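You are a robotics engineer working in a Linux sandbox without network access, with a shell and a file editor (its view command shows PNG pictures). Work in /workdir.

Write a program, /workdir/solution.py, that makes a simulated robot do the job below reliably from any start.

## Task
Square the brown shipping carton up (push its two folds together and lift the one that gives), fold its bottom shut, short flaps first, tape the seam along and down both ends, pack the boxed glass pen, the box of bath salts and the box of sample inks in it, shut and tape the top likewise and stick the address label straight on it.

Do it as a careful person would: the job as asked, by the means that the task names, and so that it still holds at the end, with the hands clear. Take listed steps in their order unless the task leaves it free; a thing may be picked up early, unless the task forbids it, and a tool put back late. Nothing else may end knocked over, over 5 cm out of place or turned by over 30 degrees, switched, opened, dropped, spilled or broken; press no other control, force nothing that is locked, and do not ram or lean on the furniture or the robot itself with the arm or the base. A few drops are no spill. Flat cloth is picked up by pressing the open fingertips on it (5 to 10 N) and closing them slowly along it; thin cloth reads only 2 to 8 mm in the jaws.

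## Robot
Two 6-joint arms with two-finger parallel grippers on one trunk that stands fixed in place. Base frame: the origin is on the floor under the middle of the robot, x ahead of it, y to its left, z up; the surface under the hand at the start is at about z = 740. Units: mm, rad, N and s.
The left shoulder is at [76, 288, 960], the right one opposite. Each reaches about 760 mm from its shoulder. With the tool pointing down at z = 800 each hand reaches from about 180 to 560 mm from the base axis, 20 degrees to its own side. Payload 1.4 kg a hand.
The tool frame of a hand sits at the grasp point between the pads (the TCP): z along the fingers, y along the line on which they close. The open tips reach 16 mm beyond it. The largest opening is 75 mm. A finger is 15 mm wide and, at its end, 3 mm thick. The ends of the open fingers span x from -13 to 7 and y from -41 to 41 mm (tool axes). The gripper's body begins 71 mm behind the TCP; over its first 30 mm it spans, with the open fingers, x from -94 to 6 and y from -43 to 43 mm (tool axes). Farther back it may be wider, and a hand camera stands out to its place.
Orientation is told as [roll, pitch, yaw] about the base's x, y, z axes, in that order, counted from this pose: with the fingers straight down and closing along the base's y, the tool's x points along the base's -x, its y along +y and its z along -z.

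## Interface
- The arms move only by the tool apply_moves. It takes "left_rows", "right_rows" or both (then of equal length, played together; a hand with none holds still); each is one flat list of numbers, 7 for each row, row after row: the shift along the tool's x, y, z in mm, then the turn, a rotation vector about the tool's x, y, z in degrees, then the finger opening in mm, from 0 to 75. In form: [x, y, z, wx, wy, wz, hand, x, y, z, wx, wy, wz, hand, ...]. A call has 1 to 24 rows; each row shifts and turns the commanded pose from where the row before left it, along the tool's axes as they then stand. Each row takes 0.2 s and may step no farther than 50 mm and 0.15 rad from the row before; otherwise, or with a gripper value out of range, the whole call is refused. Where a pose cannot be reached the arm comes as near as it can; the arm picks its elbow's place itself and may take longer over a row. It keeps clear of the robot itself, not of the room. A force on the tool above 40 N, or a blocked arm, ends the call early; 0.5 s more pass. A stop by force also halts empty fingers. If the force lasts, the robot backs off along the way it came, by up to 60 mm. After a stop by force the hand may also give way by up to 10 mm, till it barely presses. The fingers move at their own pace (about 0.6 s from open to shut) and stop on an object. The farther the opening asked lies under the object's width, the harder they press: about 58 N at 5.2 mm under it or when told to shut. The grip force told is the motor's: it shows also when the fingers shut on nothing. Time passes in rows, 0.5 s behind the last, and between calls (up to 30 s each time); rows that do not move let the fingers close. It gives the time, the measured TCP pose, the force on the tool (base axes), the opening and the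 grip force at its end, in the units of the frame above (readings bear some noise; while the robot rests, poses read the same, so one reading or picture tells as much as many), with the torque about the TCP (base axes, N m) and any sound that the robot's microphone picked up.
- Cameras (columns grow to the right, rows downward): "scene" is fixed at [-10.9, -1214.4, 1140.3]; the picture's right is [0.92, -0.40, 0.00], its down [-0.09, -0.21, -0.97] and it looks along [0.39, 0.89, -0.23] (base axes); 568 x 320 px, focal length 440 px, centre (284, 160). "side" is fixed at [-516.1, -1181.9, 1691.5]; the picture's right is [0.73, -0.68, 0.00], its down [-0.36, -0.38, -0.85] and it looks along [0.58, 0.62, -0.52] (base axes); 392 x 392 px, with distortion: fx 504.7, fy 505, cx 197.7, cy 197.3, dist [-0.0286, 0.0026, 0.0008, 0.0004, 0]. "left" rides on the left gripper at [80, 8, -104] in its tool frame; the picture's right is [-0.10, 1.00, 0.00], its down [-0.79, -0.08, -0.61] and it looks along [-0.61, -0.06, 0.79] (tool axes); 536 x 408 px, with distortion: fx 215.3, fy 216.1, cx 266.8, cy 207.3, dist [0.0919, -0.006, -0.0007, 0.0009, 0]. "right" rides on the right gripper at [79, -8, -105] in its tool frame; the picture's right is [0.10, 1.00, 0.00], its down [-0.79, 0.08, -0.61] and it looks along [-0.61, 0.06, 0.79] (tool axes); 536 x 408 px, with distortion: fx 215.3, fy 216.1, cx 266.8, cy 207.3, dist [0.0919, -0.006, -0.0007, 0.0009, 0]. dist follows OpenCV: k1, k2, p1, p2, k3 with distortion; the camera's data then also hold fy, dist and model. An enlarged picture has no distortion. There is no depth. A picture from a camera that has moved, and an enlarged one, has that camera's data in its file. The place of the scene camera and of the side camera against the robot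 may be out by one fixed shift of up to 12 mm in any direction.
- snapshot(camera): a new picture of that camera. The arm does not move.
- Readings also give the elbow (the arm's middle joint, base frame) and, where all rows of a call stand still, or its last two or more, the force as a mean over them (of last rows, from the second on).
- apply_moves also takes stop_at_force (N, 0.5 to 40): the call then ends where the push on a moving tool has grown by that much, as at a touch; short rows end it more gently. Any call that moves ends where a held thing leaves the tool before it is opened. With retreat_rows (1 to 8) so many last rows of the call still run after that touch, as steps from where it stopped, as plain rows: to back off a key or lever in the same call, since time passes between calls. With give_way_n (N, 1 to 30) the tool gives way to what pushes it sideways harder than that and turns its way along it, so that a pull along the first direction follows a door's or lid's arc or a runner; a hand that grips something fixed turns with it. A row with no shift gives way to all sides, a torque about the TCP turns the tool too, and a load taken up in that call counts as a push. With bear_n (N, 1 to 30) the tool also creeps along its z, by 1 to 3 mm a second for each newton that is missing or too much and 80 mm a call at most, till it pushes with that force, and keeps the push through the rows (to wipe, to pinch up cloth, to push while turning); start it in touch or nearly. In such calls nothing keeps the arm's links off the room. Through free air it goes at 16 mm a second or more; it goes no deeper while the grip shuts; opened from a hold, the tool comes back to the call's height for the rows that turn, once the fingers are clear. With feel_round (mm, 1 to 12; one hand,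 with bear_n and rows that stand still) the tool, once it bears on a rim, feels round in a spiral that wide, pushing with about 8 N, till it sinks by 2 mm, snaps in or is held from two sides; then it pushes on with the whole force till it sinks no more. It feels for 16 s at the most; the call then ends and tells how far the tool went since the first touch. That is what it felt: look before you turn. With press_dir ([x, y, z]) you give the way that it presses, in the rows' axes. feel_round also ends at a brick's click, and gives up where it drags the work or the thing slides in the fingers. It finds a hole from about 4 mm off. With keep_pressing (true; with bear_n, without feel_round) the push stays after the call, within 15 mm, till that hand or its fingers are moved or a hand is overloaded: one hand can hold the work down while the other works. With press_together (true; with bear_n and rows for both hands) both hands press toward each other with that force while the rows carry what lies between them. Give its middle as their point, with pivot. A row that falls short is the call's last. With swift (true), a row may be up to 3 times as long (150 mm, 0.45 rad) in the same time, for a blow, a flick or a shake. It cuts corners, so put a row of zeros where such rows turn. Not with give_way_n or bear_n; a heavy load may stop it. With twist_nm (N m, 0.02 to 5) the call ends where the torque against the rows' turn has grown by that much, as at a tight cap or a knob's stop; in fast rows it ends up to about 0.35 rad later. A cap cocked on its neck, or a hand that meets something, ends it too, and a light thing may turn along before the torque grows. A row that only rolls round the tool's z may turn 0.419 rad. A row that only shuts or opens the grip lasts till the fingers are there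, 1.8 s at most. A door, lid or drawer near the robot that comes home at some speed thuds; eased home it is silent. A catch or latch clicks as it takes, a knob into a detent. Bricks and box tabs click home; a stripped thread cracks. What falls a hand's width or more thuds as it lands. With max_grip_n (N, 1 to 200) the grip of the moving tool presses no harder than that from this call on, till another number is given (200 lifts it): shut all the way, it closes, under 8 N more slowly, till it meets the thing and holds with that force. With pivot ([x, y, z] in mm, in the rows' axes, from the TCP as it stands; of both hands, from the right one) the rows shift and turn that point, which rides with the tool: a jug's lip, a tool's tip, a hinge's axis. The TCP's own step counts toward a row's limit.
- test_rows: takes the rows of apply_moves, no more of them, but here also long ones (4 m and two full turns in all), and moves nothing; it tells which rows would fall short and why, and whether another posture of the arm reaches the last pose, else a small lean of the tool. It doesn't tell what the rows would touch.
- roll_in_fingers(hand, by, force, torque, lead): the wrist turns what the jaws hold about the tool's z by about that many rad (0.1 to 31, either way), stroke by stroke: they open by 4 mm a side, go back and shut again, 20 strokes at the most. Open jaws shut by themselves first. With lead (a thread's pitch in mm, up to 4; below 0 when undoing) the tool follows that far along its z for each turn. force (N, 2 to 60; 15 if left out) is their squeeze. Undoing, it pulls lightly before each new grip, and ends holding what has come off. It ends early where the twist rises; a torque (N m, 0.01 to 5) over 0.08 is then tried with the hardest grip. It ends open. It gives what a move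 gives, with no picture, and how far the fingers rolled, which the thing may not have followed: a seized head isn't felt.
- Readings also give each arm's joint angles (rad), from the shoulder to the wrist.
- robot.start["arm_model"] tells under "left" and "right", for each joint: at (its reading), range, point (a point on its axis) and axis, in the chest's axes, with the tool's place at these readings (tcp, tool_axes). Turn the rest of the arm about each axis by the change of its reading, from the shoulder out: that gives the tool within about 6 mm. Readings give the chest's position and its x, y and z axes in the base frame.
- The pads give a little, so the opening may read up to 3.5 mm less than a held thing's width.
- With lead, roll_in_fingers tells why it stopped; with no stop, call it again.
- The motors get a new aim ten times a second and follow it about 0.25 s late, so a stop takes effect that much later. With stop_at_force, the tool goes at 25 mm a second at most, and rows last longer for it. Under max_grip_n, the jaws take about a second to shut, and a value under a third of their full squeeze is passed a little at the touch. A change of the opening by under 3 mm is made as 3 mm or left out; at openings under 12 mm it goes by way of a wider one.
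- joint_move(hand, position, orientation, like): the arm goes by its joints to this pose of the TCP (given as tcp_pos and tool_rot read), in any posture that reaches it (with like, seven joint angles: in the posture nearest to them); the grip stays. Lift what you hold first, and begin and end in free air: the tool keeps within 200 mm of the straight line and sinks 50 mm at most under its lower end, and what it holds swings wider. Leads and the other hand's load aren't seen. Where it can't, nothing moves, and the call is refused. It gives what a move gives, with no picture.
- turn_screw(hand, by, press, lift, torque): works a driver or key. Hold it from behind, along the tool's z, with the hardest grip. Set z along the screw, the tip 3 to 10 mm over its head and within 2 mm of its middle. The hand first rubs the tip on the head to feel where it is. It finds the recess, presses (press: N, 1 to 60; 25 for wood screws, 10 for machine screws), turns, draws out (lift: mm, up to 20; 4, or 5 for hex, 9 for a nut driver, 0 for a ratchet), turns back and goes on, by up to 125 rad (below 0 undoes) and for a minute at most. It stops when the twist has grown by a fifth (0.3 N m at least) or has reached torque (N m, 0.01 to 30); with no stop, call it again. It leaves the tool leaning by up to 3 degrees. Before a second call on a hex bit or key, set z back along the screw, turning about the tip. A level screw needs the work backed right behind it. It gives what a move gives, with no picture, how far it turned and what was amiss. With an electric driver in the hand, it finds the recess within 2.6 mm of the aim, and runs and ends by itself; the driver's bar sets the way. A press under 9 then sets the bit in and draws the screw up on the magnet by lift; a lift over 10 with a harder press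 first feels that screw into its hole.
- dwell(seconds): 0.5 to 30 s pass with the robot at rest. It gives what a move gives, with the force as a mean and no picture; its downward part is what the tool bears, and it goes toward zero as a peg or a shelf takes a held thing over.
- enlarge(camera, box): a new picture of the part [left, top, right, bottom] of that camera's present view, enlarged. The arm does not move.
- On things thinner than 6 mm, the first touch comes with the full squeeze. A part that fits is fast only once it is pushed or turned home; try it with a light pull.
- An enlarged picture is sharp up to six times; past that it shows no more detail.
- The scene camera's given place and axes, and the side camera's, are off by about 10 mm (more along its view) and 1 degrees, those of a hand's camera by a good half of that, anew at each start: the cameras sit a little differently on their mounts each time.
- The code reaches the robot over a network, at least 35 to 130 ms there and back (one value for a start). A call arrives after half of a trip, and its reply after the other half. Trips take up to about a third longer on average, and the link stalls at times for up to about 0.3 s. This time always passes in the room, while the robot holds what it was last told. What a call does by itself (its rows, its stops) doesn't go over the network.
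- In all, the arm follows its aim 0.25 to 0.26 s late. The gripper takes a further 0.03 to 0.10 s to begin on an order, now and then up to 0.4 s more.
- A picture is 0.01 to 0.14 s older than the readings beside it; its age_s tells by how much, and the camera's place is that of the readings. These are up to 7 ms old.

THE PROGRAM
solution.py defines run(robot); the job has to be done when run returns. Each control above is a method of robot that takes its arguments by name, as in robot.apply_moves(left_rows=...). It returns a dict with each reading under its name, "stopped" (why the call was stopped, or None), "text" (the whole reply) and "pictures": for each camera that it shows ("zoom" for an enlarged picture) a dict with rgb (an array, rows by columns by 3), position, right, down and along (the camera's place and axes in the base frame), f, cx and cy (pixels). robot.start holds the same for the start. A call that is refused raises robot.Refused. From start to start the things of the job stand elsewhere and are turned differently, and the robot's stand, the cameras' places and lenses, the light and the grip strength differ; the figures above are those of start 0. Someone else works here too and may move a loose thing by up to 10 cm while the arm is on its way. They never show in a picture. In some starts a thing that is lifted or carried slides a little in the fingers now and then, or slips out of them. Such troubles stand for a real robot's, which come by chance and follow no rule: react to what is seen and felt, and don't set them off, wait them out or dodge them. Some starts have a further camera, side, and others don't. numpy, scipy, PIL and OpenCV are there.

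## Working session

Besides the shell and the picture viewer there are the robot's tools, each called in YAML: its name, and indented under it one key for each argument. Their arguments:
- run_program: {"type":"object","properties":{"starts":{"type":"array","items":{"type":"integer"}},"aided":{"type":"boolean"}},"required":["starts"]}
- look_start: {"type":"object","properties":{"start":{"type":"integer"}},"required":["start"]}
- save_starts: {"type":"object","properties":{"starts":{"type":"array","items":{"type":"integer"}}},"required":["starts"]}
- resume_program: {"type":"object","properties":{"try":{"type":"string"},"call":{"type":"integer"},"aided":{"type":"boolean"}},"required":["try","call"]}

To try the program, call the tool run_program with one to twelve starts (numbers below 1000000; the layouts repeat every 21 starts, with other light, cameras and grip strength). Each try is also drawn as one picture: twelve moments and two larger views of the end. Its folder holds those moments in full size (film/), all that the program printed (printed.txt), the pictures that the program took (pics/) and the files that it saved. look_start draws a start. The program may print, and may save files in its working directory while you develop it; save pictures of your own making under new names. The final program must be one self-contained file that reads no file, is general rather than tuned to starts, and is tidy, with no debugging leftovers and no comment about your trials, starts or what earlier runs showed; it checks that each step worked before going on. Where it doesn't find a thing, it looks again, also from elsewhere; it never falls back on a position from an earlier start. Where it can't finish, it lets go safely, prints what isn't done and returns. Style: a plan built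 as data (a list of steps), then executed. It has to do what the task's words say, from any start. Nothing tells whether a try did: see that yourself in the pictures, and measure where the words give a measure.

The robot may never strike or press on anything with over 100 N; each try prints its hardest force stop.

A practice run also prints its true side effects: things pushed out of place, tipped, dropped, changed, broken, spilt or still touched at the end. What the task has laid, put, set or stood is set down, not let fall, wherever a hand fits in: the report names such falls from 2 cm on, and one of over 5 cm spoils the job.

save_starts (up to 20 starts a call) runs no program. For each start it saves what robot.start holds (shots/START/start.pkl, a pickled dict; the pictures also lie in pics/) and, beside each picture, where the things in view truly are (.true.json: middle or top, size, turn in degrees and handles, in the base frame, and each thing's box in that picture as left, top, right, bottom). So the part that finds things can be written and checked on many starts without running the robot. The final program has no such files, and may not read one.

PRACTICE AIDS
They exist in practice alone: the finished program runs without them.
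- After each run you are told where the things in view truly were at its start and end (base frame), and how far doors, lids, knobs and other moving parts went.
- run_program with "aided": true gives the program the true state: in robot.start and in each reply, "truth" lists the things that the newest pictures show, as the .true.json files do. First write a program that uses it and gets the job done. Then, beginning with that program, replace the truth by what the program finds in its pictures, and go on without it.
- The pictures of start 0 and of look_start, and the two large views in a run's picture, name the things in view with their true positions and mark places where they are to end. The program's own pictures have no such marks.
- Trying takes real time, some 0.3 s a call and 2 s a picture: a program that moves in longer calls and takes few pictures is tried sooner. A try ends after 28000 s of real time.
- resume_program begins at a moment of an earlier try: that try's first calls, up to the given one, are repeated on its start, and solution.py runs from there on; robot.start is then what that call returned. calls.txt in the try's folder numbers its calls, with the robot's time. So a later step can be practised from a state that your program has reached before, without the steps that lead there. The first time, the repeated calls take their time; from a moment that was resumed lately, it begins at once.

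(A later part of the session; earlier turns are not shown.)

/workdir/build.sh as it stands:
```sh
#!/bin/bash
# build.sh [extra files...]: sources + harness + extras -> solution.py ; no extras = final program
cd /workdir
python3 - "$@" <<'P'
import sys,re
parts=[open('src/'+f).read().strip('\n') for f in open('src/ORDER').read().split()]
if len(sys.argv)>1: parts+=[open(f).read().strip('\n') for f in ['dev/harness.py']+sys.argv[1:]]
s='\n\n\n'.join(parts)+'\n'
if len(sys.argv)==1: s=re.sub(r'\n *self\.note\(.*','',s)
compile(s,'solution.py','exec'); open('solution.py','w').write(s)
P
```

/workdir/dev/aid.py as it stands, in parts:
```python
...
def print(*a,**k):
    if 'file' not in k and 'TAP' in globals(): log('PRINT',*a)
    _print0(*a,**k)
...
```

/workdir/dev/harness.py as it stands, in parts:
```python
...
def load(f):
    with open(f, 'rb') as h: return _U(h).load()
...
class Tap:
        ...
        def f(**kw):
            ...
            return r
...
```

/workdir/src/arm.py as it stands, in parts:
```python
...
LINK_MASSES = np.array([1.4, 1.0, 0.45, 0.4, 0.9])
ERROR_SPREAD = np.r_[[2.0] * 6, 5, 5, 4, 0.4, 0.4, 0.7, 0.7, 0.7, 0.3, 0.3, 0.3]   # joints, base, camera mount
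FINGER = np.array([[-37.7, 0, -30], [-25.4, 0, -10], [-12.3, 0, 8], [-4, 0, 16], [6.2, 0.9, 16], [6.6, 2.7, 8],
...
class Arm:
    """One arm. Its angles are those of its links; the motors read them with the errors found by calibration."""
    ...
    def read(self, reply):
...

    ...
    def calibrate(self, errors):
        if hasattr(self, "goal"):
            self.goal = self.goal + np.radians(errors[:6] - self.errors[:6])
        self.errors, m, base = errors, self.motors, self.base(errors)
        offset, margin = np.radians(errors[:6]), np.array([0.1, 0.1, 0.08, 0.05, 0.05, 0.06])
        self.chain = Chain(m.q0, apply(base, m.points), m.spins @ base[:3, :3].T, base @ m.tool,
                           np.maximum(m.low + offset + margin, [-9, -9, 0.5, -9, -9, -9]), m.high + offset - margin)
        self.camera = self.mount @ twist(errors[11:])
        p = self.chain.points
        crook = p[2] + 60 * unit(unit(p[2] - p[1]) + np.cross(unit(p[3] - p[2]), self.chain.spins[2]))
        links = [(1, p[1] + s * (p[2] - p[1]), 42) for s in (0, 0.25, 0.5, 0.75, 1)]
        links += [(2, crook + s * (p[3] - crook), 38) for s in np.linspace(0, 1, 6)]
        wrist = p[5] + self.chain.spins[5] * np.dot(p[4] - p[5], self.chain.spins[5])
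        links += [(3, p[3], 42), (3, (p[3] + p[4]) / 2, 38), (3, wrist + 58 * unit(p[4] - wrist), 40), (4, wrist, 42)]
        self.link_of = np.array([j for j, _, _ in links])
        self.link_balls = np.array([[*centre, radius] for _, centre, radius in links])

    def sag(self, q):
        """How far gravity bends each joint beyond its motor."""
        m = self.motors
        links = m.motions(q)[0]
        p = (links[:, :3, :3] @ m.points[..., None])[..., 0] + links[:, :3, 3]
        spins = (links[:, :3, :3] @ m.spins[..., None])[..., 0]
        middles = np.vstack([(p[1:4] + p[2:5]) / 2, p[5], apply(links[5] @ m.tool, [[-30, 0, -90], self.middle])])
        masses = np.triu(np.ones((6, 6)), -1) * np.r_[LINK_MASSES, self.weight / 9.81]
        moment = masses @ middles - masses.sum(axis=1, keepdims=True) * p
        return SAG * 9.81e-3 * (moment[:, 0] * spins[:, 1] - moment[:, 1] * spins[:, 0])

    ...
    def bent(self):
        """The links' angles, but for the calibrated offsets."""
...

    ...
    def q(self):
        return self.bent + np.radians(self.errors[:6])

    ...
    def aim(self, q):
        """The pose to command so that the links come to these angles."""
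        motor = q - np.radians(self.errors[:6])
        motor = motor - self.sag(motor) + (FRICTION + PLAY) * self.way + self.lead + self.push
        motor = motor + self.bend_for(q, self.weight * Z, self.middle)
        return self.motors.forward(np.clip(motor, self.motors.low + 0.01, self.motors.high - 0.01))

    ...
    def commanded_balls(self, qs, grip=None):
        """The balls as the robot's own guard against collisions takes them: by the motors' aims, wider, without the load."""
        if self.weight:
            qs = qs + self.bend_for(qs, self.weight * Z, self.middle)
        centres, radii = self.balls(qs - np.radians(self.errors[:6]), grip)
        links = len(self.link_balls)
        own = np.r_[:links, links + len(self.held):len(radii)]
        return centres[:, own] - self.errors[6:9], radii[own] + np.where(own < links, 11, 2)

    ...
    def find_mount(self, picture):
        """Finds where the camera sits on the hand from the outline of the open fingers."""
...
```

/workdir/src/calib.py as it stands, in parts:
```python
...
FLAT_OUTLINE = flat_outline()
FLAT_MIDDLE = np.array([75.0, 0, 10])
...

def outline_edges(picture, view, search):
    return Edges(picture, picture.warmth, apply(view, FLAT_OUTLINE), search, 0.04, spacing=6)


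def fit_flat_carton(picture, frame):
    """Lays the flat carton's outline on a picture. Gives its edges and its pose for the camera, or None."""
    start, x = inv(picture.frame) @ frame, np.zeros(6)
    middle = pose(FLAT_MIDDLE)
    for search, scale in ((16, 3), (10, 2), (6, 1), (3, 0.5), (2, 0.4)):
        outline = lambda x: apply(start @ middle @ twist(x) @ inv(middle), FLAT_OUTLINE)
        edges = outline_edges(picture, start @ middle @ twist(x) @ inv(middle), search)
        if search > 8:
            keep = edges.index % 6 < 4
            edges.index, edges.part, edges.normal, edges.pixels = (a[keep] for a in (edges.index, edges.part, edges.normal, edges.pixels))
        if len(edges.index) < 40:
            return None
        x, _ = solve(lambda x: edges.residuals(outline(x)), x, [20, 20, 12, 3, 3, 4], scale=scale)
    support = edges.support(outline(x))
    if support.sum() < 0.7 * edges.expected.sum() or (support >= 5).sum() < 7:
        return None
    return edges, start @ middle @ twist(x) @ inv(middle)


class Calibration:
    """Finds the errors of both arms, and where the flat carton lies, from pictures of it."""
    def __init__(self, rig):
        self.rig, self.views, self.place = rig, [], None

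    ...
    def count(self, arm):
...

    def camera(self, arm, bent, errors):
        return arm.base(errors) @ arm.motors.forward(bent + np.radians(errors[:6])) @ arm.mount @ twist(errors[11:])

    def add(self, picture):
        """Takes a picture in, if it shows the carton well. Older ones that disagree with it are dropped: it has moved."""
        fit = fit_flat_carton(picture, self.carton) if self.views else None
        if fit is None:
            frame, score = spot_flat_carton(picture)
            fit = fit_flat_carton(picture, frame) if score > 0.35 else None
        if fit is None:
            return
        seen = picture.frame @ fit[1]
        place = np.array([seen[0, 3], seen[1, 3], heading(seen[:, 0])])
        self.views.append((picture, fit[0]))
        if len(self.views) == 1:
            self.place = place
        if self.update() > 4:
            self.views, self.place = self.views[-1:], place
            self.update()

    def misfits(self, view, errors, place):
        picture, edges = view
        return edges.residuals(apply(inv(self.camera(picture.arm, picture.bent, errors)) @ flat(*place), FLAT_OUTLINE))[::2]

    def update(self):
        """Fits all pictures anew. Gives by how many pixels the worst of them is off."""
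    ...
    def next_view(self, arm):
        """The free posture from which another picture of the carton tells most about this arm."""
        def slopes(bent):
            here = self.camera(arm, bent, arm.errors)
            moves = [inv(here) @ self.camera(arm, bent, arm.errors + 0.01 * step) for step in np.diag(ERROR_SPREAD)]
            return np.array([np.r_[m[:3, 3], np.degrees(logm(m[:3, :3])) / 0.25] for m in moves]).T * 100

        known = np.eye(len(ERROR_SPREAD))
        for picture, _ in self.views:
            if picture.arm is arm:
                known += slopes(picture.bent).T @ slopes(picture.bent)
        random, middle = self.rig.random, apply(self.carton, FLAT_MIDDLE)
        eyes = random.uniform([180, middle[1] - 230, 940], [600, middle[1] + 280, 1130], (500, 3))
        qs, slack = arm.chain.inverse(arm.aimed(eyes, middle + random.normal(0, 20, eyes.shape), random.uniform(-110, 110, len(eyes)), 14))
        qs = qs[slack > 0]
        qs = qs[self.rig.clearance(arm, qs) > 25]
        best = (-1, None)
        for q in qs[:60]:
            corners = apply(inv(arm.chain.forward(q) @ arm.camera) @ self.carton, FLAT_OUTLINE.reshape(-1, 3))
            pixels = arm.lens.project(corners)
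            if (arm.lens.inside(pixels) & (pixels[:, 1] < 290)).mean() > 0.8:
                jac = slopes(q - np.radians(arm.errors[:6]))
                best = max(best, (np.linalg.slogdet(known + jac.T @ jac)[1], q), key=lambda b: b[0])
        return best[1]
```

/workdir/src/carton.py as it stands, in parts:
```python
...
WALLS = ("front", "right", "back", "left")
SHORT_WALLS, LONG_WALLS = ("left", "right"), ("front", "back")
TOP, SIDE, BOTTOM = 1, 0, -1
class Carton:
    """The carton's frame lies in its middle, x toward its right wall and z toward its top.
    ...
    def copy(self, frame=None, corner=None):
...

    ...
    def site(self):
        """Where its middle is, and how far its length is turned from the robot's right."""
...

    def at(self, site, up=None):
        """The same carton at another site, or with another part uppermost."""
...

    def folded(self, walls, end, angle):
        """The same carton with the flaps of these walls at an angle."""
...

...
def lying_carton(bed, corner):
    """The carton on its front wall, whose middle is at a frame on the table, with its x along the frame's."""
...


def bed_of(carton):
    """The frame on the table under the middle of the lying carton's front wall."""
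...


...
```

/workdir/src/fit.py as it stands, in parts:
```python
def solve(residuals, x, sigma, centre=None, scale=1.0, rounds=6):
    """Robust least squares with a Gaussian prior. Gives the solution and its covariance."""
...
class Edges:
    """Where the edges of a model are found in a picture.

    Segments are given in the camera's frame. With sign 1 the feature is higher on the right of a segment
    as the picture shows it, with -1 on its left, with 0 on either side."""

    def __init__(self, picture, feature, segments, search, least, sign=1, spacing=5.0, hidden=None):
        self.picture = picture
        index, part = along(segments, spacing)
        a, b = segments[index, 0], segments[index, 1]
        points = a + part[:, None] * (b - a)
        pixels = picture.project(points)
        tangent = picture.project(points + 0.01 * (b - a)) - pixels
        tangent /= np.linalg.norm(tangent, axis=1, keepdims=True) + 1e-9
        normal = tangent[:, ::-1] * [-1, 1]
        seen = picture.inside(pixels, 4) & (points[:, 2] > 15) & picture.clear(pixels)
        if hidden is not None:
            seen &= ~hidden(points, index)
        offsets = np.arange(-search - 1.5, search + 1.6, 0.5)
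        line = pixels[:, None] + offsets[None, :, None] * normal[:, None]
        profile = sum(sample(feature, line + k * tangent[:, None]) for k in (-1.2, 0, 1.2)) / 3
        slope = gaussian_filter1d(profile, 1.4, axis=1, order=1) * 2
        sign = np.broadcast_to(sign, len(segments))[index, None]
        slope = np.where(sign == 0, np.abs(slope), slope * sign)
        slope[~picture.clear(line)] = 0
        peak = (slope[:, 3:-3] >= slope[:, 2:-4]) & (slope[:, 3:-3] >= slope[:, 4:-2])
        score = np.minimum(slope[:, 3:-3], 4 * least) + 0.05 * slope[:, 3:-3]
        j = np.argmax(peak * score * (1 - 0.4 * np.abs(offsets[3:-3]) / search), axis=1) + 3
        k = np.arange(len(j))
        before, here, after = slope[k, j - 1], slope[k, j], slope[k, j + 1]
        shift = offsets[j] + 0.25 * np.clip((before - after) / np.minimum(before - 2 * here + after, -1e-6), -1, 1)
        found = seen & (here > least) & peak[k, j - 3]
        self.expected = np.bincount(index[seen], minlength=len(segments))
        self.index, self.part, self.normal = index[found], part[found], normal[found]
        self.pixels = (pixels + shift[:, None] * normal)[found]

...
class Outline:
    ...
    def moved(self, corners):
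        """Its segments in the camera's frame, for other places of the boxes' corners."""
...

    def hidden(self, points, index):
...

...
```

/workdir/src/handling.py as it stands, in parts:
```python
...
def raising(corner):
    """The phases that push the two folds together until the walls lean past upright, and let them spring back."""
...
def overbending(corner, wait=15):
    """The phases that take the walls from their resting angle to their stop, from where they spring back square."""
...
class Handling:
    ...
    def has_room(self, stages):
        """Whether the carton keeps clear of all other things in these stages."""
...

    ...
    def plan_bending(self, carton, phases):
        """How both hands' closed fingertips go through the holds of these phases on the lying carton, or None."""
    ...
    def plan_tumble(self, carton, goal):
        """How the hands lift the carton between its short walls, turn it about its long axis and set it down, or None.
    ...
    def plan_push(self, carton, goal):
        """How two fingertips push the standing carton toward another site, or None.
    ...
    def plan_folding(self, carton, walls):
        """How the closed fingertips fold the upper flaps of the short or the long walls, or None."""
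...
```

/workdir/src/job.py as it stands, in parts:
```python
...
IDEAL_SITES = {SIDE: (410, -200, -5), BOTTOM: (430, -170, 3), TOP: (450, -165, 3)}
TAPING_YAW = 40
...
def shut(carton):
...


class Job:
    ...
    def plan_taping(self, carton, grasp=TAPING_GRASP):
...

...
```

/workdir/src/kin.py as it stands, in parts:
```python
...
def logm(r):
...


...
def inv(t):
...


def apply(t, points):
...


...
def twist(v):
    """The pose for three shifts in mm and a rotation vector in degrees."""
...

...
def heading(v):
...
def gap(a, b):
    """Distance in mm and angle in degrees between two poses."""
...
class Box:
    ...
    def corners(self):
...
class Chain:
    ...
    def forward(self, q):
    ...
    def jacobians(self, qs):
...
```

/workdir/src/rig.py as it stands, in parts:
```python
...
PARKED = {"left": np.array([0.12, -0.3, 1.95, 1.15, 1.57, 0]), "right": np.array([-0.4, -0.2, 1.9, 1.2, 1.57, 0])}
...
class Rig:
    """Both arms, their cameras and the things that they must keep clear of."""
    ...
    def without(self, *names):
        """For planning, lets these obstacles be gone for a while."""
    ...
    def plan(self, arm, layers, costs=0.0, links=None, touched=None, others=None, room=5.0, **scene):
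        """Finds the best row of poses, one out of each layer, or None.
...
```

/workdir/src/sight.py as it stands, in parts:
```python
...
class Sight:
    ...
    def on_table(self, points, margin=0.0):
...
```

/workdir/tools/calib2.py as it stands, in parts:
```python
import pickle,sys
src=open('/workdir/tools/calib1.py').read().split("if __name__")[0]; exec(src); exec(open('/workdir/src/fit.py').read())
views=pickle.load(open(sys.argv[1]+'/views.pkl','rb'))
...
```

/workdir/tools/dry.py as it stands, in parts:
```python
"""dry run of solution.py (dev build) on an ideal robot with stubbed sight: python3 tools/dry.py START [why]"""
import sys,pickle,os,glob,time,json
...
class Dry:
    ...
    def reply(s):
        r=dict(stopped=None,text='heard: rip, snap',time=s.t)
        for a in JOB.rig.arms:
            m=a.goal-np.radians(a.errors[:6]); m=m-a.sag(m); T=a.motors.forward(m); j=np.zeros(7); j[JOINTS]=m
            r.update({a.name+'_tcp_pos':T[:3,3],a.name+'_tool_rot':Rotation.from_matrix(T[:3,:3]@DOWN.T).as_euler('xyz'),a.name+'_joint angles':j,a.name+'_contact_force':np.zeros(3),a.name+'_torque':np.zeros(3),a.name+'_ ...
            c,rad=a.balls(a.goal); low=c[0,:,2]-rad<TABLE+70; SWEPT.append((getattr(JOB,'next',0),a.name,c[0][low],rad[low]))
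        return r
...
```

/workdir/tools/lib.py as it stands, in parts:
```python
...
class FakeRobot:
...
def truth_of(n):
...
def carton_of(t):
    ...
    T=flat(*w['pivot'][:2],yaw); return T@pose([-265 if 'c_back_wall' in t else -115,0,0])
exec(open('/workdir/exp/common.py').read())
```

```bash
cd /workdir && cp -r src src_old_059 && python3 - <<'EOF'
import re
def sub(path,*pairs):
    s=open(path).read()
    for a,b in pairs:
        assert s.count(a)==1,(path,a,s.count(a)); s=s.replace(a,b)
    open(path,'w').write(s)
open('/workdir/tools/sub.py','w').write('''def sub(path,*pairs):
    path='/workdir/'+path; s=open(path).read()
    for a,b in pairs:
        assert s.count(a)==1,(path,a,s.count(a)); s=s.replace(a,b)
    open(path,'w').write(s)
''')
sub('src/fit.py',
('''as the picture shows it, with -1 on its left, with 0 on either side."""''','''as the picture shows it, with -1 on its left, with 0 on either side. Of two edges, the one nearer to the aim
    is taken, which lies so many pixels to the right."""'''),
('sign=1, spacing=5.0, hidden=None):','sign=1, spacing=5.0, hidden=None, aim=0):'),
('np.abs(offsets[3:-3]) / search','np.abs(offsets[3:-3] - aim) / search'))
sub('src/calib.py',
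('''def outline_edges(picture, view, search):
    return Edges(picture, picture.warmth, apply(view, FLAT_OUTLINE), search, 0.04, spacing=6)


''',''),
('''    for search, scale in ((16, 3), (10, 2), (6, 1), (3, 0.5), (2, 0.4)):
        outline = lambda x: apply(start @ middle @ twist(x) @ inv(middle), FLAT_OUTLINE)
        edges = outline_edges(picture, start @ middle @ twist(x) @ inv(middle), search)
''','''
    def outline(x):
        return apply(start @ middle @ twist(x) @ inv(middle), FLAT_OUTLINE)
    for search, scale in ((16, 3), (10, 2), (7, 1), (7, 1), (3, 0.5), (2, 0.4)):
        edges = Edges(picture, picture.warmth, outline(x), search, 0.04, spacing=6, aim=search * (search < 8))
'''),
('arm.motors.forward(bent + np.radians(errors[:6]))','arm.motors.forward(arm.links(bent, errors))'),
('slopes(q - np.radians(arm.errors[:6]))','slopes(q - arm.offset(q, arm.errors))'),
('qs = qs[slack > 0]','qs = qs[(slack > 0) & (qs[:, 2] > 0.9)]'),
('''"""Takes a picture in, if it shows the carton well. Older ones that disagree with it are dropped: it has moved."""''',
 '''"""Takes a picture in, if it shows the carton well. Where two in a row disagree with the others, it has moved."""'''),
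('''        self.views.append((picture, fit[0]))
        if len(self.views) == 1:
            self.place = place
        if self.update() > 4:
            self.views, self.place = self.views[-1:], place
            self.update()
''','''        self.views.append((picture, fit[0]))
        if len(self.views) == 1:
            self.place = place
        if self.update() < 3:
            self.doubted = []
        elif self.doubted:
            self.views, self.doubted, self.place = self.views[-1:], [], place
            self.update()
        else:
            self.doubted = [self.views.pop()]
            self.update()
'''),
('self.rig, self.views, self.place = rig, [], None','self.rig, self.views, self.doubted, self.place = rig, [], [], None'))
sub('src/calib.py',('''        if self.update() < 3:
            self.doubted = []
        elif self.doubted:
            self.views, self.doubted, self.place = self.views[-1:], [], place
            self.update()
        else:
            self.doubted = [self.views.pop()]
            self.update()
''','''        if self.update() < 3:
            self.doubtful = False
            return
        self.views, self.place = (self.views[-1:], place) if self.doubtful or len(self.views) < 2 else (self.views[:-1], self.place)
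        self.doubtful = not self.doubtful
        self.update()
'''),('self.rig, self.views, self.doubted, self.place = rig, [], [], None','self.rig, self.views, self.doubtful, self.place = rig, [], False, None'))
sub('src/arm.py',
('ERROR_SPREAD = np.r_[[2.0] * 6, 5, 5, 4, 0.4, 0.4,','DRIFT = np.array([[4.3, 0, -0.75], [0, -2.0, 0], [0, 0.45, 0]])   # mm by which the tool shifts per degree of the wrist\'s offsets\nERROR_SPREAD = np.r_[0.5, 0.5, 0.5, 3, 3, 3, 3, 3, 4, 0.3, 0.3,'),
('''            self.goal = self.goal + np.radians(errors[:6] - self.errors[:6])
''','''            self.goal = self.links(self.goal - self.offset(self.goal, self.errors), errors)
'''),
('''                           np.maximum(m.low + offset + margin, [-9, -9, 0.5, -9, -9, -9]), m.high + offset - margin)''',
 '''                           np.maximum(m.low + np.maximum(offset, 0) + margin, [-9, -9, 0.5, -9, -9, -9]), m.high + np.minimum(offset, 0) - margin)'''),
('''    def sag(self, q):''','''    def drift(self, errors):
        return errors[3:6] @ DRIFT * [1, self.side, 1]

    def offset(self, q, errors):
        """How far links at these angles stand from what their motors read."""
        jacobian = self.motors.jacobians(q)[1][0] * np.c_[[1, 1, 1, 1300, 1300, 1300]]
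        return np.radians(errors[:6]) + np.linalg.solve(jacobian @ jacobian.T + 2500 * np.eye(6), np.r_[self.drift(errors), 0, 0, 0]) @ jacobian

    def links(self, bent, errors):
        q = bent + self.offset(bent, errors)
        for _ in range(2):
            q = 0.25 * q + 0.75 * (bent + self.offset(q, errors))
        return q

    def sag(self, q):'''),
('return self.bent + np.radians(self.errors[:6])','return self.links(self.bent, self.errors)'),
('motor = q - np.radians(self.errors[:6])','motor = q - self.offset(q, self.errors)'),
('centres[:, own] - self.errors[6:9],','centres[:, own] - self.errors[6:9] - self.drift(self.errors),'))
sub('tools/dry.py',('m=a.goal-np.radians(a.errors[:6])','m=a.goal-a.offset(a.goal,a.errors)'))
EOF
cat > /tmp/cal22.py <<'EOF'
exec(open('/workdir/tools/lib.py').read())
np.set_printoptions(precision=1,suppress=True,linewidth=200)
import time
for n in map(int,sys.argv[1:]):
    d=f'runs/059_start{n}'; rig=Rig(FakeRobot(n)); cal=Calibration(rig); C=carton_of(truth_of(n))
    ps=[load(f) for f in sorted(glob.glob(d+'/looks/*.pkl'))]
    for p in ps: p.arm=getattr(rig,p.arm)
    for a in rig.arms:
        a.read({**FakeRobot(n).start}); p=next(p for p in ps if p.arm is a); h=p.hidden.copy(); a.find_mount(p); p.hidden=h
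    t0=time.time(); cs=[p for p in ps if 'calibrate' in p.tag]
    for a in (rig.right,rig.left):
        for p in cs:
            if p.arm is a and cal.count(a)<8 and p.bent[2]>.85: p.frame=cal.camera(a,p.bent,a.errors); cal.add(p)
    print(n,len(cal.views),round(time.time()-t0),'s',(inv(C)@cal.carton)[:3,3],round(heading((inv(C)@cal.carton)[:,0]),1),*[a.errors[:11] for a in rig.arms])
    ns=[r[0] for r in load(d+'/calrows.pkl')]; out=[]
    for p in ps:
        if p.n in ns:
            p.frame=cal.camera(p.arm,p.bent,p.arm.errors); f=fit_flat_carton(p,cal.carton)
            if f: e=inv(cal.carton)@p.frame@f[1]; out.append((np.linalg.norm(apply(e,FLAT_MIDDLE)-FLAT_MIDDLE),np.degrees(np.linalg.norm(logm(e[:3,:3]))),np.degrees(p.bent[2]),p.n))
    out=np.array(out); print('  ',len(out),'of',len(ns),np.percentile(out[:,0],[50,80,95,100]),np.percentile(out[:,1],[50,80,95,100]),out[np.argsort(-out[:,0])[:6]].round(0).astype(int).tolist())
EOF
python3 /tmp/cal22.py 12 9 0 | sed 's/\. / /g; s/  */ /g'
```

```text
12 16 8 s [ 0.9 -3.3 0 ] 0.3 [-0.3 0.1 0.5 5 -0.4 0.6 0.1 1.2 1.5 -0 -0.3] [-0.2 0.2 0.2 -0.1 -1.5 2.5 -0.1 -1.2 3.7 -0.2 -0.3]
 55 of 55 [ 2.9 4.6 12.2 18.1] [0.4 0.7 1.1 2.1] [[18, 2, 32, 220], [16, 2, 55, 257], [13, 1, 33, 253], [12, 0, 37, 255], [11, 1, 34, 224], [9, 0, 47, 226]]
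9 13 5 s [ 4.5 -1.6 0 ] -0.3 [-0.1 0.1 -0.3 -4.4 -2.6 0.8 0.7 0.7 -0.4 0 -0 ] [ 0.1 -0.1 0.6 0 2.2 -2 -0.7 -0.7 0.7 -0.2 -0.7]
 37 of 38 [3.2 4.7 6.4 7.8] [0.4 0.5 0.8 1 ] [[8, 1, 31, 154], [7, 1, 29, 152], [6, 0, 30, 100], [6, 1, 49, 98], [6, 1, 110, 62], [5, 0, 68, 56]]
0 16 8 s [-2.9 -4 0 ] 1.1 [-0.1 -0.1 0.4 4.4 -0.4 -5.1 -0 0.4 -0.9 0.1 -0.3] [-0.1 0.1 0.2 -0.3 -4 0.2 0 -0.4 1.6 -0.2 -0.3]
 55 of 55 [2.5 4.1 5.9 8.9] [0.6 0.9 1.1 1.4] [[9, 1, 41, 139], [7, 1, 32, 133], [6, 1, 106, 89], [6, 1, 156, 97], [6, 0, 36, 137], [5, 1, 81, 145]]
```

```bash
cd /workdir && cat > /tmp/cal23.py <<'EOF'
exec(open('/workdir/tools/lib.py').read())
np.set_printoptions(precision=1,suppress=True,linewidth=200)
rows=load('runs/059_start12/calrows.pkl'); m=Arm('left',FakeRobot(12).start).motors
print(np.percentile([gap(m.forward(r[4]),r[5]) for r in rows],[50,90,100],axis=0).T)
for r in rows:
    if 216<=r[0]<=228 or r[0]>=249: print(r[0],np.degrees(r[4]),np.round(gap(m.forward(r[4]),r[5]),1))
EOF
python3 /tmp/cal23.py; sed -n '217,220p;254,257p' runs/059_start12/trace.txt | cut -c1-130; grep -E "^ *(219|220|221|256|257)\b" runs/059_start12/calls.txt | cut -c1-200
```

```text
[[0.5 0.8 1. ]
 [0.1 0.1 0.2]]
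216 [ 73.3  18.1  75.7  56.6 116.7 -26.7] [0.6 0.1]
218 [ 78.8  39.8  46.4  69.  130.5 -12.2] [0.7 0.1]
220 [ 65.9  55.9  31.9  71.2 114.4  -0.6] [0.5 0.1]
222 [45.4 43.  38.8 68.4 79.4 12.3] [0.3 0.1]
224 [26.3 46.6 33.9 80.6 49.1 15.3] [0.5 0.1]
226 [ 29.2  58.9  47.3  43.7  42.9 -20.6] [0.8 0. ]
228 [  30.5   39.9   53.2   49.3   66.2 -107.4] [0.4 0.1]
249 [35.7 46.9 60.7 36.  52.  96.8] [0.3 0.1]
251 [18.1 47.1 65.9 56.1 28.9 43.9] [0.6 0.1]
253 [ 22.8  66.4  32.9  56.3  26.8 101.8] [0.9 0.2]
255 [45.8 62.3 37.  50.1 69.9 70.4] [0.8 0.1]
257 [ 65.4  37.9  54.7  54.5 103.7  68.6] [0.9 0.2]
259 [ 54.1  48.9  73.2  14.8  90.3 114.7] [0.4 0.1]
262 [  37.7   56.1   65.4   12.9   52.6 -102.5] [0.4 0.1]
217 404s +0.8 <lambda>>_survey_then>travel | l [ 283 -114 1030] e[-1.3  0.1 -0.3] 0.3d L0.0 F[-1  1  1] w75 
218 0s +0.6 _survey_then>_look_saved>look | l [ 283 -114 1030] e[-1.3  0.1 -0.3] 0.3d L0.0 F[-1  1  1] w75 
219 405s +0.8 <lambda>>_survey_then>travel | l [ 343 -117  932] e[ 0.3 -1.1 -3.3] 0.3d L0.0 F[-4 11 -4] w75 
220 0s +0.6 _survey_then>_look_saved>look | l [ 343 -117  932] e[ 0.3 -1.1 -3.3] 0.3d L0.0 F[-4 11 -4] w75 
254 449s +1.3 <lambda>>_survey_then>travel | l [ 408 -182  881] e[-2.5  2.9 -9.5] 1.3d L0.0 F[-2  3 -2] w75 
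255 0s +0.6 _survey_then>_look_saved>look | l [ 408 -182  881] e[-2.5  2.9 -9.5] 1.3d L0.0 F[-2  3 -2] w75 
256 451s +0.9 <lambda>>_survey_then>travel | l [ 298 -176  976] e[-1.   2.4  1. ] 0.5d L0.0 F[  4 -11   4] w75 
257 0s +0.6 _survey_then>_look_saved>look | l [ 298 -176  976] e[-1.   2.4  1. ] 0.5d L0.0 F[  4 -11   4] w75 
219 405.2 s apply_moves
220 405.4 s snapshot
221 407.5 s apply_moves
256 450.7 s apply_moves
257 450.9 s snapshot
```

```bash
cd /workdir
./build.sh dev/aid.py; nproc; cat src/label.py src/taping.py; grep -n "^WHY\|WHY\[" dev/*.py | head -4
```

```text
2
# ----------------------------------------------------------------------------------------------------------------------
# The label
# ----------------------------------------------------------------------------------------------------------------------

LABEL_LENGTH, PINCHED = 114.0, 14.0
LABEL_SPOT = pose([-8, -18, 0])                                   # in the frame of the seam
Pinch = namedtuple("Pinch", "swing side")
PINCHES = [Pinch(swing, side) for swing in (-15, 0, -28, 15, -40, 28) for side in (-1, 1)]
Sticking = namedtuple("Sticking", "take lay pin dab")


def pinching(label, pinch, pitch, raised=0.0):
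    """The tool's pose with the label's near end between the fingertips, raised about its far end by so many degrees."""
    tip = LABEL_LENGTH / 2 * X - (LABEL_LENGTH - PINCHED) * rot(Y, raised)[:, 0]
    return label @ pose(tip, rot(Y, pitch) @ rot(Z, pinch.swing) @ axes(X, pinch.side * Y)) @ pose(-TIP)


class Labelling:
    """The left hand takes the label and lays it on the carton, the right one pins it, and the left one dabs it down."""

    def __init__(self, rig, hands):
        self.rig, self.hands = rig, hands

    def plan_taking(self, label, pinch):
        ways = [[at @ pose(-35 * Z), at, pinching(label, pinch, pitch, 25), shifted(at, 70 * Z - 20 * label[:3, 0])]
                for pitch in (0, 10, 20, 30) for at in [pinching(label, pinch, pitch)]]
        return self.rig.choose(self.rig.left, ways, np.array([0, 1, 3, 12]), grip=14, room=2, ignore=("label", "arm"))

    def plan_dabbing(self, carton, spot):
        turns, links, leans = paired_turns([0, 180], np.arange(-56, 57, 8))
        faces = np.array([spot @ pose([x, 0, above], axes(-Y, X)) for x, above in ((50, 20), (50, 0), (-50, 0))])
        return self.rig.plan(self.rig.left, faces[:, None] @ touching(0 * Y, Y, turns), ((np.abs(leans) - 30) / 25) ** 2,
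                             links, grip=56, ignore=("carton", "arm"), touched=[carton.boxes()] * 3)

    def plan(self, carton, label):
        """The ways of both hands for sticking this label on the carton, or None."""
        rig, walls, spot, best = self.rig, carton.boxes(), seam_of(carton) @ LABEL_SPOT, None
        points = apply(spot, [[44, 0, 25], [44, 0, 0], [5, 0, 0], [5, 0, 25]])
        dab = self.plan_dabbing(carton, spot)
        for pinch in PINCHES if dab else ():
            take = self.plan_taking(label, pinch)
            ways = [[shifted(pinching(spot, pinch, pitch, 50), 25 * Z)] + [pinching(spot, pinch, pitch, raised) for raised in (45, 30, 17, 6)]
                    + [pinching(spot, pinch, pitch, 6) @ pose(-40 * Z)] for pitch in (28, 34, 40)]
            lay = take and rig.choose(rig.left, ways, np.array([0, 1, 4]), grip=8, ignore=("carton", "arm"), touched=[walls] * 6, room=2)
            with rig.left.supposing(grip=8):
                pin = lay and rig.plan(rig.right, **fingertip_layers(points, np.tile(Z, (4, 1)), 55, flat_side=1), grip=0, thrust=-5 * Z,
                                       links=np.eye(len(ANY_TURN), dtype=bool), ignore=("carton",), touched=[walls] * 4, others=lay.qs[[4] * 4])
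            cost = pin and take.cost + lay.cost + pin.cost + abs(pinch.swing) / 8
            if pin and (best is None or cost < best[0]):
                best = cost, Sticking(take, lay, pin, dab)

    def take(self, way):
        rig, left = self.rig, self.rig.left
        self.hands.go_to({left: way}, {left: 14})
        rig.straight({left: way.poses[1]}, step=8)
        rig.settle(left, within=1.2)
        rig.fingers({left: 0})
        rig.straight({left: way.poses[2:]}, step=8)
        self.note("label taken")

    def press(self, arm, at, force):
        """Comes down on a place from just above it, and presses."""
        self.rig.straight({arm: [shifted(at, 10 * Z), at, at]}, {arm: np.outer([0, 0, -force], Z)}, rows=2)

    def lift(self, arm):
        self.rig.straight({arm: [arm.target, shifted(arm.target, 10 * Z)]}, rows=2)

    def lay(self, lay, pin):
        rig, (left, right) = self.rig, self.rig.arms
        with left.supposing(held=np.array([[0, 0, z, 42] for z in (45, 80)])):
            self.hands.go_to({left: lay})
        rig.straight({left: lay.poses[1]}, step=8)
        rig.settle(left, within=1.2)
        rig.straight({left: lay.poses[2:5]}, step=6)
        self.note("laid")
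        self.hands.go_to({right: pin})
        self.press(right, pin.poses[1], 5)
        self.lift(right)
        self.press(right, pin.poses[2], 5)
        self.note("pinned")
        rig.fingers({left: 8})
        rig.straight({left: lay.poses[5]}, step=4)
        self.lift(right)
        rig.straight({right: pin.poses[3]})
        rig.park(right)

    def dab(self, way):
        """Presses the label on with the left fingertips, place by place."""
        left = self.rig.left
        for opening in (16, 56):
            self.hands.go_to({left: way}, {left: opening})
            for share in np.linspace(0, 1, 6):
                self.press(left, blend(way.poses[1], way.poses[2], share), 7)
                self.lift(left)
            self.note("dabbed")
# ----------------------------------------------------------------------------------------------------------------------
# Taping a seam
# ----------------------------------------------------------------------------------------------------------------------

ROLLER, ROLLER_RADIUS = np.array([142, -49.5, 0]), 12.0
WALL_REACH, TAIL = LENGTH / 2 + BOARD + ROLLER_RADIUS, 44.0
Strip = namedtuple("Strip", "seam start hold brace slopes cost")


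def gun_at(seam, along_it, above, slope):
    """The gun's frame with its roller's axle at a place by the seam and its handle raised by a slope in degrees."""
    turned = seam[:3, :3] @ axes(-Y, X) @ rot(Z, -slope)
    return pose(apply(seam, [along_it, 0, above]) - turned @ ROLLER, turned)


def blade_reach(slope):
    """Where along the seam the roller is when the gun leans on the left wall with its blade."""
    return -LENGTH / 2 - BOARD - max(ROLLER_RADIUS, 25.5 * np.sin(np.radians(slope)) - 10 * np.cos(np.radians(slope)))


STATIONS = [(WALL_REACH + 30, -TAIL), (WALL_REACH, -TAIL), (WALL_REACH, 0), (100, 12), (50, 12),
            (0, 12), (-50, 12), (-100, 12), (-WALL_REACH, 0), (-WALL_REACH, -TAIL), (blade_reach(50), -TAIL)]


class Taping:
    """The right hand draws the gun up the right wall, along the seam and down the left wall; the left holds the carton."""

    def __init__(self, rig, hands):
        self.rig, self.hands = rig, hands

    def plan(self, shut, grasp):
        """How to tape this carton with the gun in this grasp, or None."""
        rig, seam = self.rig, seam_of(shut)
        scene = dict(ignore=("carton", "table"), touched=[shut.boxes()] * 5)
        slopes = np.arange(0, 91, 10)
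        layers = [[gun_at(seam, *station, slope) @ grasp for slope in slopes] for station in STATIONS]
        costs, best = np.zeros((len(STATIONS), len(slopes))), None
        costs[:3, :-1] = costs[3, :-3] = costs[10, slopes != 50] = np.inf
        for finish in slopes[2:5]:
            costs[7:10] = np.where(slopes == finish, 0, np.inf)
            gun = rig.plan(rig.right, layers, costs, np.abs(slopes[:, None] - slopes) <= 30, ignore=("carton", "arm"), grip=22)
            if gun is None:
                continue
            for spot in ([-40, 0, 0], [-50, 30, 0], [-50, 62, 0]):
                points = apply(seam, spot) + np.outer([25, 0, 0, 0, 0], Z)
                brace = rig.plan(rig.left, **fingertip_layers(points, np.tile(Z, (5, 1)), 52, flat_side=1), **scene,
                                 links=np.eye(len(ANY_TURN), dtype=bool), others=gun.qs[[7, 7, 8, 9, 10]], grip=0, thrust=-15 * Z)
                if brace and (best is None or gun.cost + brace.cost + spot[1] / 10 < best[0]):
                    best = gun.cost + brace.cost + spot[1] / 10, gun, brace
        if best is None:
            return None
        cost, gun, brace = best
        turns, links, leans = paired_turns([0, 180], np.arange(-56, 57, 8))
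        faces = np.array([seam @ pose([-55, 0, above], axes(-Y, X)) for above in (60, 30, 0, 0)])
        hold = rig.plan(rig.left, faces[:, None] @ touching(0 * Y, Y, turns), ((np.abs(leans) - 40) / 25) ** 2, links, **scene,
                        others=gun.qs[[0, 0, 2, 4]], grip=75, thrust=-15 * Z)
        return hold and Strip(seam, gun.qs[0], hold, brace, slopes[gun.picks], cost + hold.cost)

    def roll(self, seam, grasp, keys, **options):
        """Takes the roller through places, each with the gun's slope and its push along the seam and upward.

        Gives where the roller has got to, by the seam."""
        arm, at = self.rig.right, apply(inv(grasp), ROLLER)
        self.rig.straight({arm: [gun_at(seam, *key[:3]) @ grasp for key in keys]},
                          {arm: [seam[:3, :3] @ [key[3], 0, key[4]] for key in keys]}, at=at, **{"step": 8, **options})
        self.note("roller", keys[-1], apply(inv(seam) @ arm.tool, at))
        return apply(inv(seam) @ arm.tool, at)

    def stick(self, roll, along_it, above, slope):
        """Presses the roller on a wall until tape is heard to come off the roll. Gives the push that it took."""
        for push in -np.sign(along_it) * np.array([5, 6.5, 8]):
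            self.rig.heard = ""
            roll([(along_it, above, slope, push, 0), (along_it, above - 8 * np.sign(push), slope, push, 0)], rows=4)
            if "rip" in self.rig.heard:
                return push
        raise Trouble("the tape does not stick")

    def tape(self, strip, shut, grasp):
        rig, (seam, _, hold, brace, slopes, _) = self.rig, strip
        left, right, lengthwise = rig.left, rig.right, seam[:3, 0]
        roll = partial(self.roll, seam, grasp)
        self.hands.expect(shut, bent=[(wall, shut.up) for wall in LONG_WALLS])
        self.hands.go_to({left: hold}, {left: 75})
        rig.straight({left: [hold.poses[1], blend(hold.poses[1], hold.poses[2], 0.5), hold.poses[2]]}, {left: np.outer([-2, -8, -14], Z)}, rows=4)
        self.hands.place_carton(shut)
        rig.fingers({left: 44})

        roll([(WALL_REACH + 8, -TAIL - 8, 90, 0, 0)])
        rig.settle(right, at=apply(inv(grasp), ROLLER))
        rig.straight({left: hold.poses[2]}, {left: -15 * Z + 2.5 * lengthwise}, rows=2)
        roll([(WALL_REACH, -TAIL - 8, 90, 0, 0)], rows=3)
        push = self.stick(roll, WALL_REACH, -TAIL - 8, 90)
        roll([(WALL_REACH, -10, 90, push, 0)], step=5)
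        for above in (-4, 0, 4, 8, 12):
            if roll([(WALL_REACH, above, 90, push, 0)], rows=2)[0] < WALL_REACH - 11:
                break
        on_top = [(*station, slope, 0, -6) for station, slope in zip(STATIONS[3:8], slopes[3:8])]
        roll(on_top[:2], rows=4)
        rig.straight({left: hold.poses[[2, 0]]}, rows=3)
        rig.park(left)
        roll(on_top[2:])

        slope = slopes[9]
        self.hands.go_to({left: brace})
        rig.straight({left: brace.poses[[1, 1]]}, {left: [0 * Z, -15 * Z - 2 * lengthwise]}, rows=4)
        self.note("braced")
        for along_it in (-110, -116, -121, -126, -131, -136):
            if roll([(along_it, 12, slope, 0, -4.5)], rows=2)[2] < 2:
                break
        push = self.stick(roll, -WALL_REACH, -8, slope)
        roll([(-WALL_REACH, -TAIL - 4, slope, push, 0)], step=5)
        rig.heard = ""
        for slope in (46, 52, 58):
            roll([(blade_reach(slope), -TAIL - 4, slope, 3, 0)], degrees=3)
            if "snap" in rig.heard:
                break
        roll([(blade_reach(slope) - 8, -TAIL - 4, slope, 0, 0)], rows=3)
        rig.straight({left: brace.poses[[1, 0]]}, rows=3)
        rig.park(left)
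        for off in (40, 80, 130):
            if "snap" not in rig.heard:
                roll([(-WALL_REACH - off, -TAIL - 4, 72, 0, 0)], degrees=4)
        rig.straight({right: shifted(right.target, 70 * Z - 25 * lengthwise)})
dev/harness.py:98:WHY=[False]; _plan=Rig.plan
dev/harness.py:101:    if w is None and WHY[0]:
dev/harness.py:111:        (print if WHY[0]=='print' else log)('  no plan',arm.name,len(layers),'layers:',' '.join(out) or 'no chain')
```

```bash
cd /workdir && cat > tools/sites.py <<'EOF'
"""which check fails at which site: python3 tools/sites.py LAYOUT UP(1,-1,0) [yaw]"""
import os; os.environ['OMP_NUM_THREADS']=os.environ['OPENBLAS_NUM_THREADS']='1'
exec(open('/workdir/tools/lib.py').read())
import time
N,up=int(sys.argv[1]),int(sys.argv[2]); yaw=float(sys.argv[3]) if len(sys.argv)>3 else IDEAL_SITES[up][2]
job=load(max(f for f in glob.glob('/workdir/runs/*/ck_*_s3.pkl') if int(f.split('_start')[1].split('/')[0])%21==N))['job']; hands=job.hands; rig=job.rig
for a in rig.arms: a.goal=PARKED[a.name]; a.calibrate(a.errors)
print(N,'label',job.label.frame[:2,3].round(),round(heading(job.label.frame[:,0])),'table',job.sight.table[:2,3].round(),'board',rig.obstacles['room'][0].frame[:2,3].round(),'J4',[a.errors[3].round(1) for a in rig.arms])
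empty=Carton(np.eye(4)); job.sites.update({k:np.array(v,float) for k,v in IDEAL_SITES.items()}); T={}
def why(c):
    turned=c.at([*c.site[:2],TAPING_YAW])
    tests=[('t',lambda:job.sight.on_table(c.frame[:3,3],90 if c.up else 70))]
    if c.up==SIDE: tests+=[('r',lambda:hands.has_room([lying_carton(bed_of(c),k) for k in (2,45,90,136)])),('b',lambda:hands.plan_bending(c,raising(2)+overbending(66))),('u',lambda:hands.plan_tumble(c,c.at(job.sites[BOTTOM],BOTTOM)))]
    else: tests+=[('r',lambda:hands.has_room([c,turned,c.at(c.site,SIDE)])),('u',lambda:hands.plan_tumble(c.at(c.site,SIDE),c)),('p',lambda:hands.plan_push(c,turned)),('s',lambda:hands.plan_folding(c,SHORT_WALLS)),('l',lambda:hands.plan_folding(turned.folded(SHORT_WALLS,c.up,90),LONG_WALLS)),('g',lambda:job.plan_taping(turned)),('a',lambda:c.up==BOTTOM or job.labelling.plan(shut(turned),job.label.frame))]
    for k,f in tests:
        t0=time.time(); ok=f(); T[k]=T.get(k,0)+time.time()-t0
        if not ok: return k
    return '#'
with rig.without(job.gun.name,*job.goods):
    ys=range(-80,-261,-30); print('x\\y',*ys)
    for x in range(510,329,-30): print(x,' '.join(why((empty.folded(WALLS,BOTTOM,90) if up==TOP else empty).at([x,y,yaw],up)) for y in ys))
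print({k:round(v) for k,v in T.items()})
EOF
(python3 tools/sites.py 0 1 > /tmp/a.txt & python3 tools/sites.py 2 1 > /tmp/b.txt; wait); paste /tmp/a.txt /tmp/b.txt | sed 's/np.float64//g'
```

```text
0 label [521.  79.] 14 table [ 202. -890.] board [ 655. -248.] J4 [(6.0), (-0.6)]	2 label [494.  59.] -10 table [ 151. -944.] board [ 665. -331.] J4 [(-1.4), (3.1)]
x\y -80 -110 -140 -170 -200 -230 -260	x\y -80 -110 -140 -170 -200 -230 -260
510 r r r r r r r	510 r r r r r r r
480 r r r r r r r	480 r r r r r r r
450 r r r r r r r	450 r r r r r r r
420 r r r r r r r	420 r r r u u u uTraceback (most recent call last):
  File "/workdir/tools/sites.py", line 21, in <module>
    for x in range(510,329,-30): print(x,' '.join(why((empty.folded(WALLS,BOTTOM,90) if up==TOP else empty).at([x,y,yaw],up)) for y in ys))
                                         ~~~~~~~~^^^^^^^^^^^^^^^^^^^^^^^^^^^^^^^^^^^^^^^^^^^^^^^^^^^^^^^^^^^^^^^^^^^^^^^^^^^^^^^^^^^^^^^^^
  File "/workdir/tools/sites.py", line 21, in <genexpr>
    for x in range(510,329,-30): print(x,' '.join(why((empty.folded(WALLS,BOTTOM,90) if up==TOP else empty).at([x,y,yaw],up)) for y in ys))
                                                  ~~~^^^^^^^^^^^^^^^^^^^^^^^^^^^^^^^^^^^^^^^^^^^^^^^^^^^^^^^^^^^^^^^^^^^^^^^^
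  File "/workdir/tools/sites.py", line 16, in why
    t0=time.time(); ok=f(); T[k]=T.get(k,0)+time.time()-t0
                       ~^^
  File "/workdir/tools/sites.py", line 14, in <lambda>
    else: tests+=[('r',lambda:hands.has_room([c,turned,c.at(c.site,SIDE)])),('u',lambda:hands.plan_tumble(c.at(c.site,SIDE),c)),('p',lambda:hands.plan_push(c,turned)),('s',lambda:hands.plan_folding(c,SHORT_WALLS)),('l',lambda:hands.plan_folding(turned.folded(SHORT_WALLS,c.up,90),LONG_WALLS)),('g',lambda:job.plan_taping(turned)),('a',lambda:c.up==BOTTOM or job.labelling.plan(shut(turned),job.label.frame))]
                                                                                                                                                                                                                                                                                                                 ^^^^^^^^^^^^^^^
AttributeError: 'Job' object has no attribute 'plan_taping'
Traceback (most recent call last):
  File "/workdir/tools/sites.py", line 21, in <module>
    for x in range(510,329,-30): print(x,' '.join(why((empty.folded(WALLS,BOTTOM,90) if up==TOP else empty).at([x,y,yaw],up)) for y in ys))
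                                         ~~~~~~~~^^^^^^^^^^^^^^^^^^^^^^^^^^^^^^^^^^^^^^^^^^^^^^^^^^^^^^^^^^^^^^^^^^^^^^^^^^^^^^^^^^^^^^^^^
  File "/workdir/tools/sites.py", line 21, in <genexpr>
    for x in range(510,329,-30): print(x,' '.join(why((empty.folded(WALLS,BOTTOM,90) if up==TOP else empty).at([x,y,yaw],up)) for y in ys))
                                                  ~~~^^^^^^^^^^^^^^^^^^^^^^^^^^^^^^^^^^^^^^^^^^^^^^^^^^^^^^^^^^^^^^^^^^^^^^^^
  File "/workdir/tools/sites.py", line 16, in why
    t0=time.time(); ok=f(); T[k]=T.get(k,0)+time.time()-t0
                       ~^^
  File "/workdir/tools/sites.py", line 14, in <lambda>
    else: tests+=[('r',lambda:hands.has_room([c,turned,c.at(c.site,SIDE)])),('u',lambda:hands.plan_tumble(c.at(c.site,SIDE),c)),('p',lambda:hands.plan_push(c,turned)),('s',lambda:hands.plan_folding(c,SHORT_WALLS)),('l',lambda:hands.plan_folding(turned.folded(SHORT_WALLS,c.up,90),LONG_WALLS)),('g',lambda:job.plan_taping(turned)),('a',lambda:c.up==BOTTOM or job.labelling.plan(shut(turned),job.label.frame))]
                                                                                                                                                                                                                                                                                                                 ^^^^^^^^^^^^^^^
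AttributeError: 'Job' object has no attribute 'plan_taping'
```

```bash
cd /workdir && grep -n "^class Job" exp/common.py dev/*.py; sed -i "s|^exec(open('/workdir/exp/common.py').read())|_J=Job; exec(open('/workdir/exp/common.py').read()); Job=_J|" tools/lib.py; grep -n "def room_boxes" -A10 src/*.py | cut -c1-220;  grep -n "def find_board" -A22 src/sight.py | cut -c1-200; (python3 tools/sites.py 0 1 > /tmp/a.txt 2>&1 & python3 tools/sites.py 2 1 > /tmp/b.txt 2>&1; wait); paste /tmp/a.txt /tmp/b.txt | sed 's/np.float64//g' | tail -5 | cut -c1-200
```

```text
exp/common.py:1:class Job: pass
src/sight.py:40:def room_boxes(table, board):
src/sight.py-41-    """The board with its stand, and the wall beyond the table's left edge."""
src/sight.py-42-    return [Box(board @ pose(r=rot(Y, 28)), [-6, -218, -20], [40, 218, 310]), Box(board, [90, -218, 0], [300, 218, 200]),
src/sight.py-43-            Box(table, [-600, TABLE_SIZE[1] + 70, -700], [900, 1700, 1300])]
src/sight.py-44-
src/sight.py-45-
src/sight.py-46-def best_views(pictures, points, count=2):
src/sight.py-47-    """The pictures that show most of these points from nearest."""
src/sight.py-48-    def worth(picture):
src/sight.py-49-        return picture.shows(points).mean() ** 2 / np.linalg.norm(points.mean(axis=0) - picture.frame[:3, 3])
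src/sight.py-50-    return [picture for picture in sorted(pictures, key=worth, reverse=True)[:count] if worth(picture) > 0]
32:def find_board(pictures, table):
33-    """The frame in the middle of the foot of the board with the instructions, or None."""
34-    frames = [nudged(table, [450, TABLE_SIZE[1] / 2, yaw]) for yaw in (-6, 0, 6)]
35-    frame = sweep(pictures[::2], "white", board_face, frames, 180, 15)
36-    fit = fit_outline(pictures, "white", lambda x: board_face(nudged(frame, x)), [15, 15, 5], searches=(12, 6, 3))
37-    return nudged(frame, fit.x) if fit.share > 0.5 and fit.count > 100 else None
38-
39-
40-def room_boxes(table, board):
41-    """The board with its stand, and the wall beyond the table's left edge."""
42-    return [Box(board @ pose(r=rot(Y, 28)), [-6, -218, -20], [40, 218, 310]), Box(board, [90, -218, 0], [300, 218, 200]),
43-            Box(table, [-600, TABLE_SIZE[1] + 70, -700], [900, 1700, 1300])]
44-
45-
46-def best_views(pictures, points, count=2):
47-    """The pictures that show most of these points from nearest."""
48-    def worth(picture):
49-        return picture.shows(points).mean() ** 2 / np.linalg.norm(points.mean(axis=0) - picture.frame[:3, 3])
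50-    return [picture for picture in sorted(pictures, key=worth, reverse=True)[:count] if worth(picture) > 0]
51-
52-
53-def refined(thing, pictures, frame, others=()):
54-    """Where a thing lies that is expected within 15 mm of a frame, or None."""
420 r r r r r r r	420 r r r u u u u
390 r r u g g g g	390 r r r u u g g
360 r u u g g g g	360 r r u u g g g
330 u u p p p p p	330 r r u p p p p
{'t': 0, 'r': 0, 'u': 3, 'p': 4, 's': 11, 'l': 9, 'g': 0}	{'t': 0, 'r': 0, 'u': 2, 'p': 3, 's': 7, 'l': 6, 'g': 0}
```

```bash
cd /workdir && cat > /tmp/r1.py <<'EOF'
exec(open('/workdir/tools/lib.py').read())
np.set_printoptions(precision=0,suppress=True,linewidth=200)
for N in range(13):
    job=load(max(f for f in glob.glob('/workdir/runs/*/ck_*_s3.pkl') if int(f.split('_start')[1].split('/')[0])%21==N))['job']; rig=job.rig
    b=rig.obstacles['room'][0]; C=carton_of(truth_of(N))
    print(N,'board',b.frame[:2,3],round(heading(b.frame[:,1])-90),'lowest x',b.corners()[:,0].min().round(),'table',job.sight.table[:2,3],'carton far x',apply(C,FLAT_OUTLINE.reshape(-1,3))[:,0].max().round(),'label',job.label.frame[:2,3],[bb.corners()[:,1].min().round() for bb in rig.obstacles['label']])
EOF
python3 /tmp/r1.py | sed 's/np.float64//g'
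```

```text
0 board [ 655. -248.] 2 lowest x 548.0 table [ 202. -890.] carton far x 550.0 label [521.  79.] [(12.0), (27.0)]
1 board [ 780. -469.] 0 lowest x 681.0 table [ 272. -950.] carton far x 624.0 label [653.   3.] [(-61.0), (-43.0)]
2 board [ 665. -331.] 0 lowest x 566.0 table [ 151. -944.] carton far x 585.0 label [494.  59.] [(-15.0), (21.0)]
3 board [ 853. -200.] 2 lowest x 746.0 table [ 319. -795.] carton far x 668.0 label [659. 140.] [(68.0), (101.0)]
4 board [ 806. -263.] 1 lowest x 704.0 table [ 270. -913.] carton far x 540.0 label [573.  79.] [(16.0), (34.0)]
5 board [ 852. -311.] -1 lowest x 751.0 table [ 284. -945.] carton far x 572.0 label [640. -66.] [(-131.0), (-114.0)]
6 board [806. -72.] 2 lowest x 699.0 table [ 276. -800.] carton far x 631.0 label [659. 160.] [(69.0), (125.0)]
7 board [ 845. -278.] 0 lowest x 746.0 table [ 286. -950.] carton far x 733.0 label [620. -36.] [(-96.0), (-75.0)]
8 board [ 837. -106.] -5 lowest x 719.0 table [ 300. -840.] carton far x 657.0 label [611. 127.] [(59.0), (71.0)]
9 board [ 943. -246.] -5 lowest x 828.0 table [ 354. -869.] carton far x 686.0 label [726.  43.] [(-46.0), (7.0)]
10 board [ 725. -339.] 4 lowest x 612.0 table [ 171. -900.] carton far x 578.0 label [497. 112.] [(27.0), (75.0)]
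11 board [ 817. -111.] -7 lowest x 695.0 table [ 377. -850.] carton far x 646.0 label [610. 208.] [(143.0), (169.0)]
12 board [ 774. -308.] -7 lowest x 651.0 table [ 246. -940.] carton far x 629.0 label [584.  31.] [(-30.0), (-9.0)]
```

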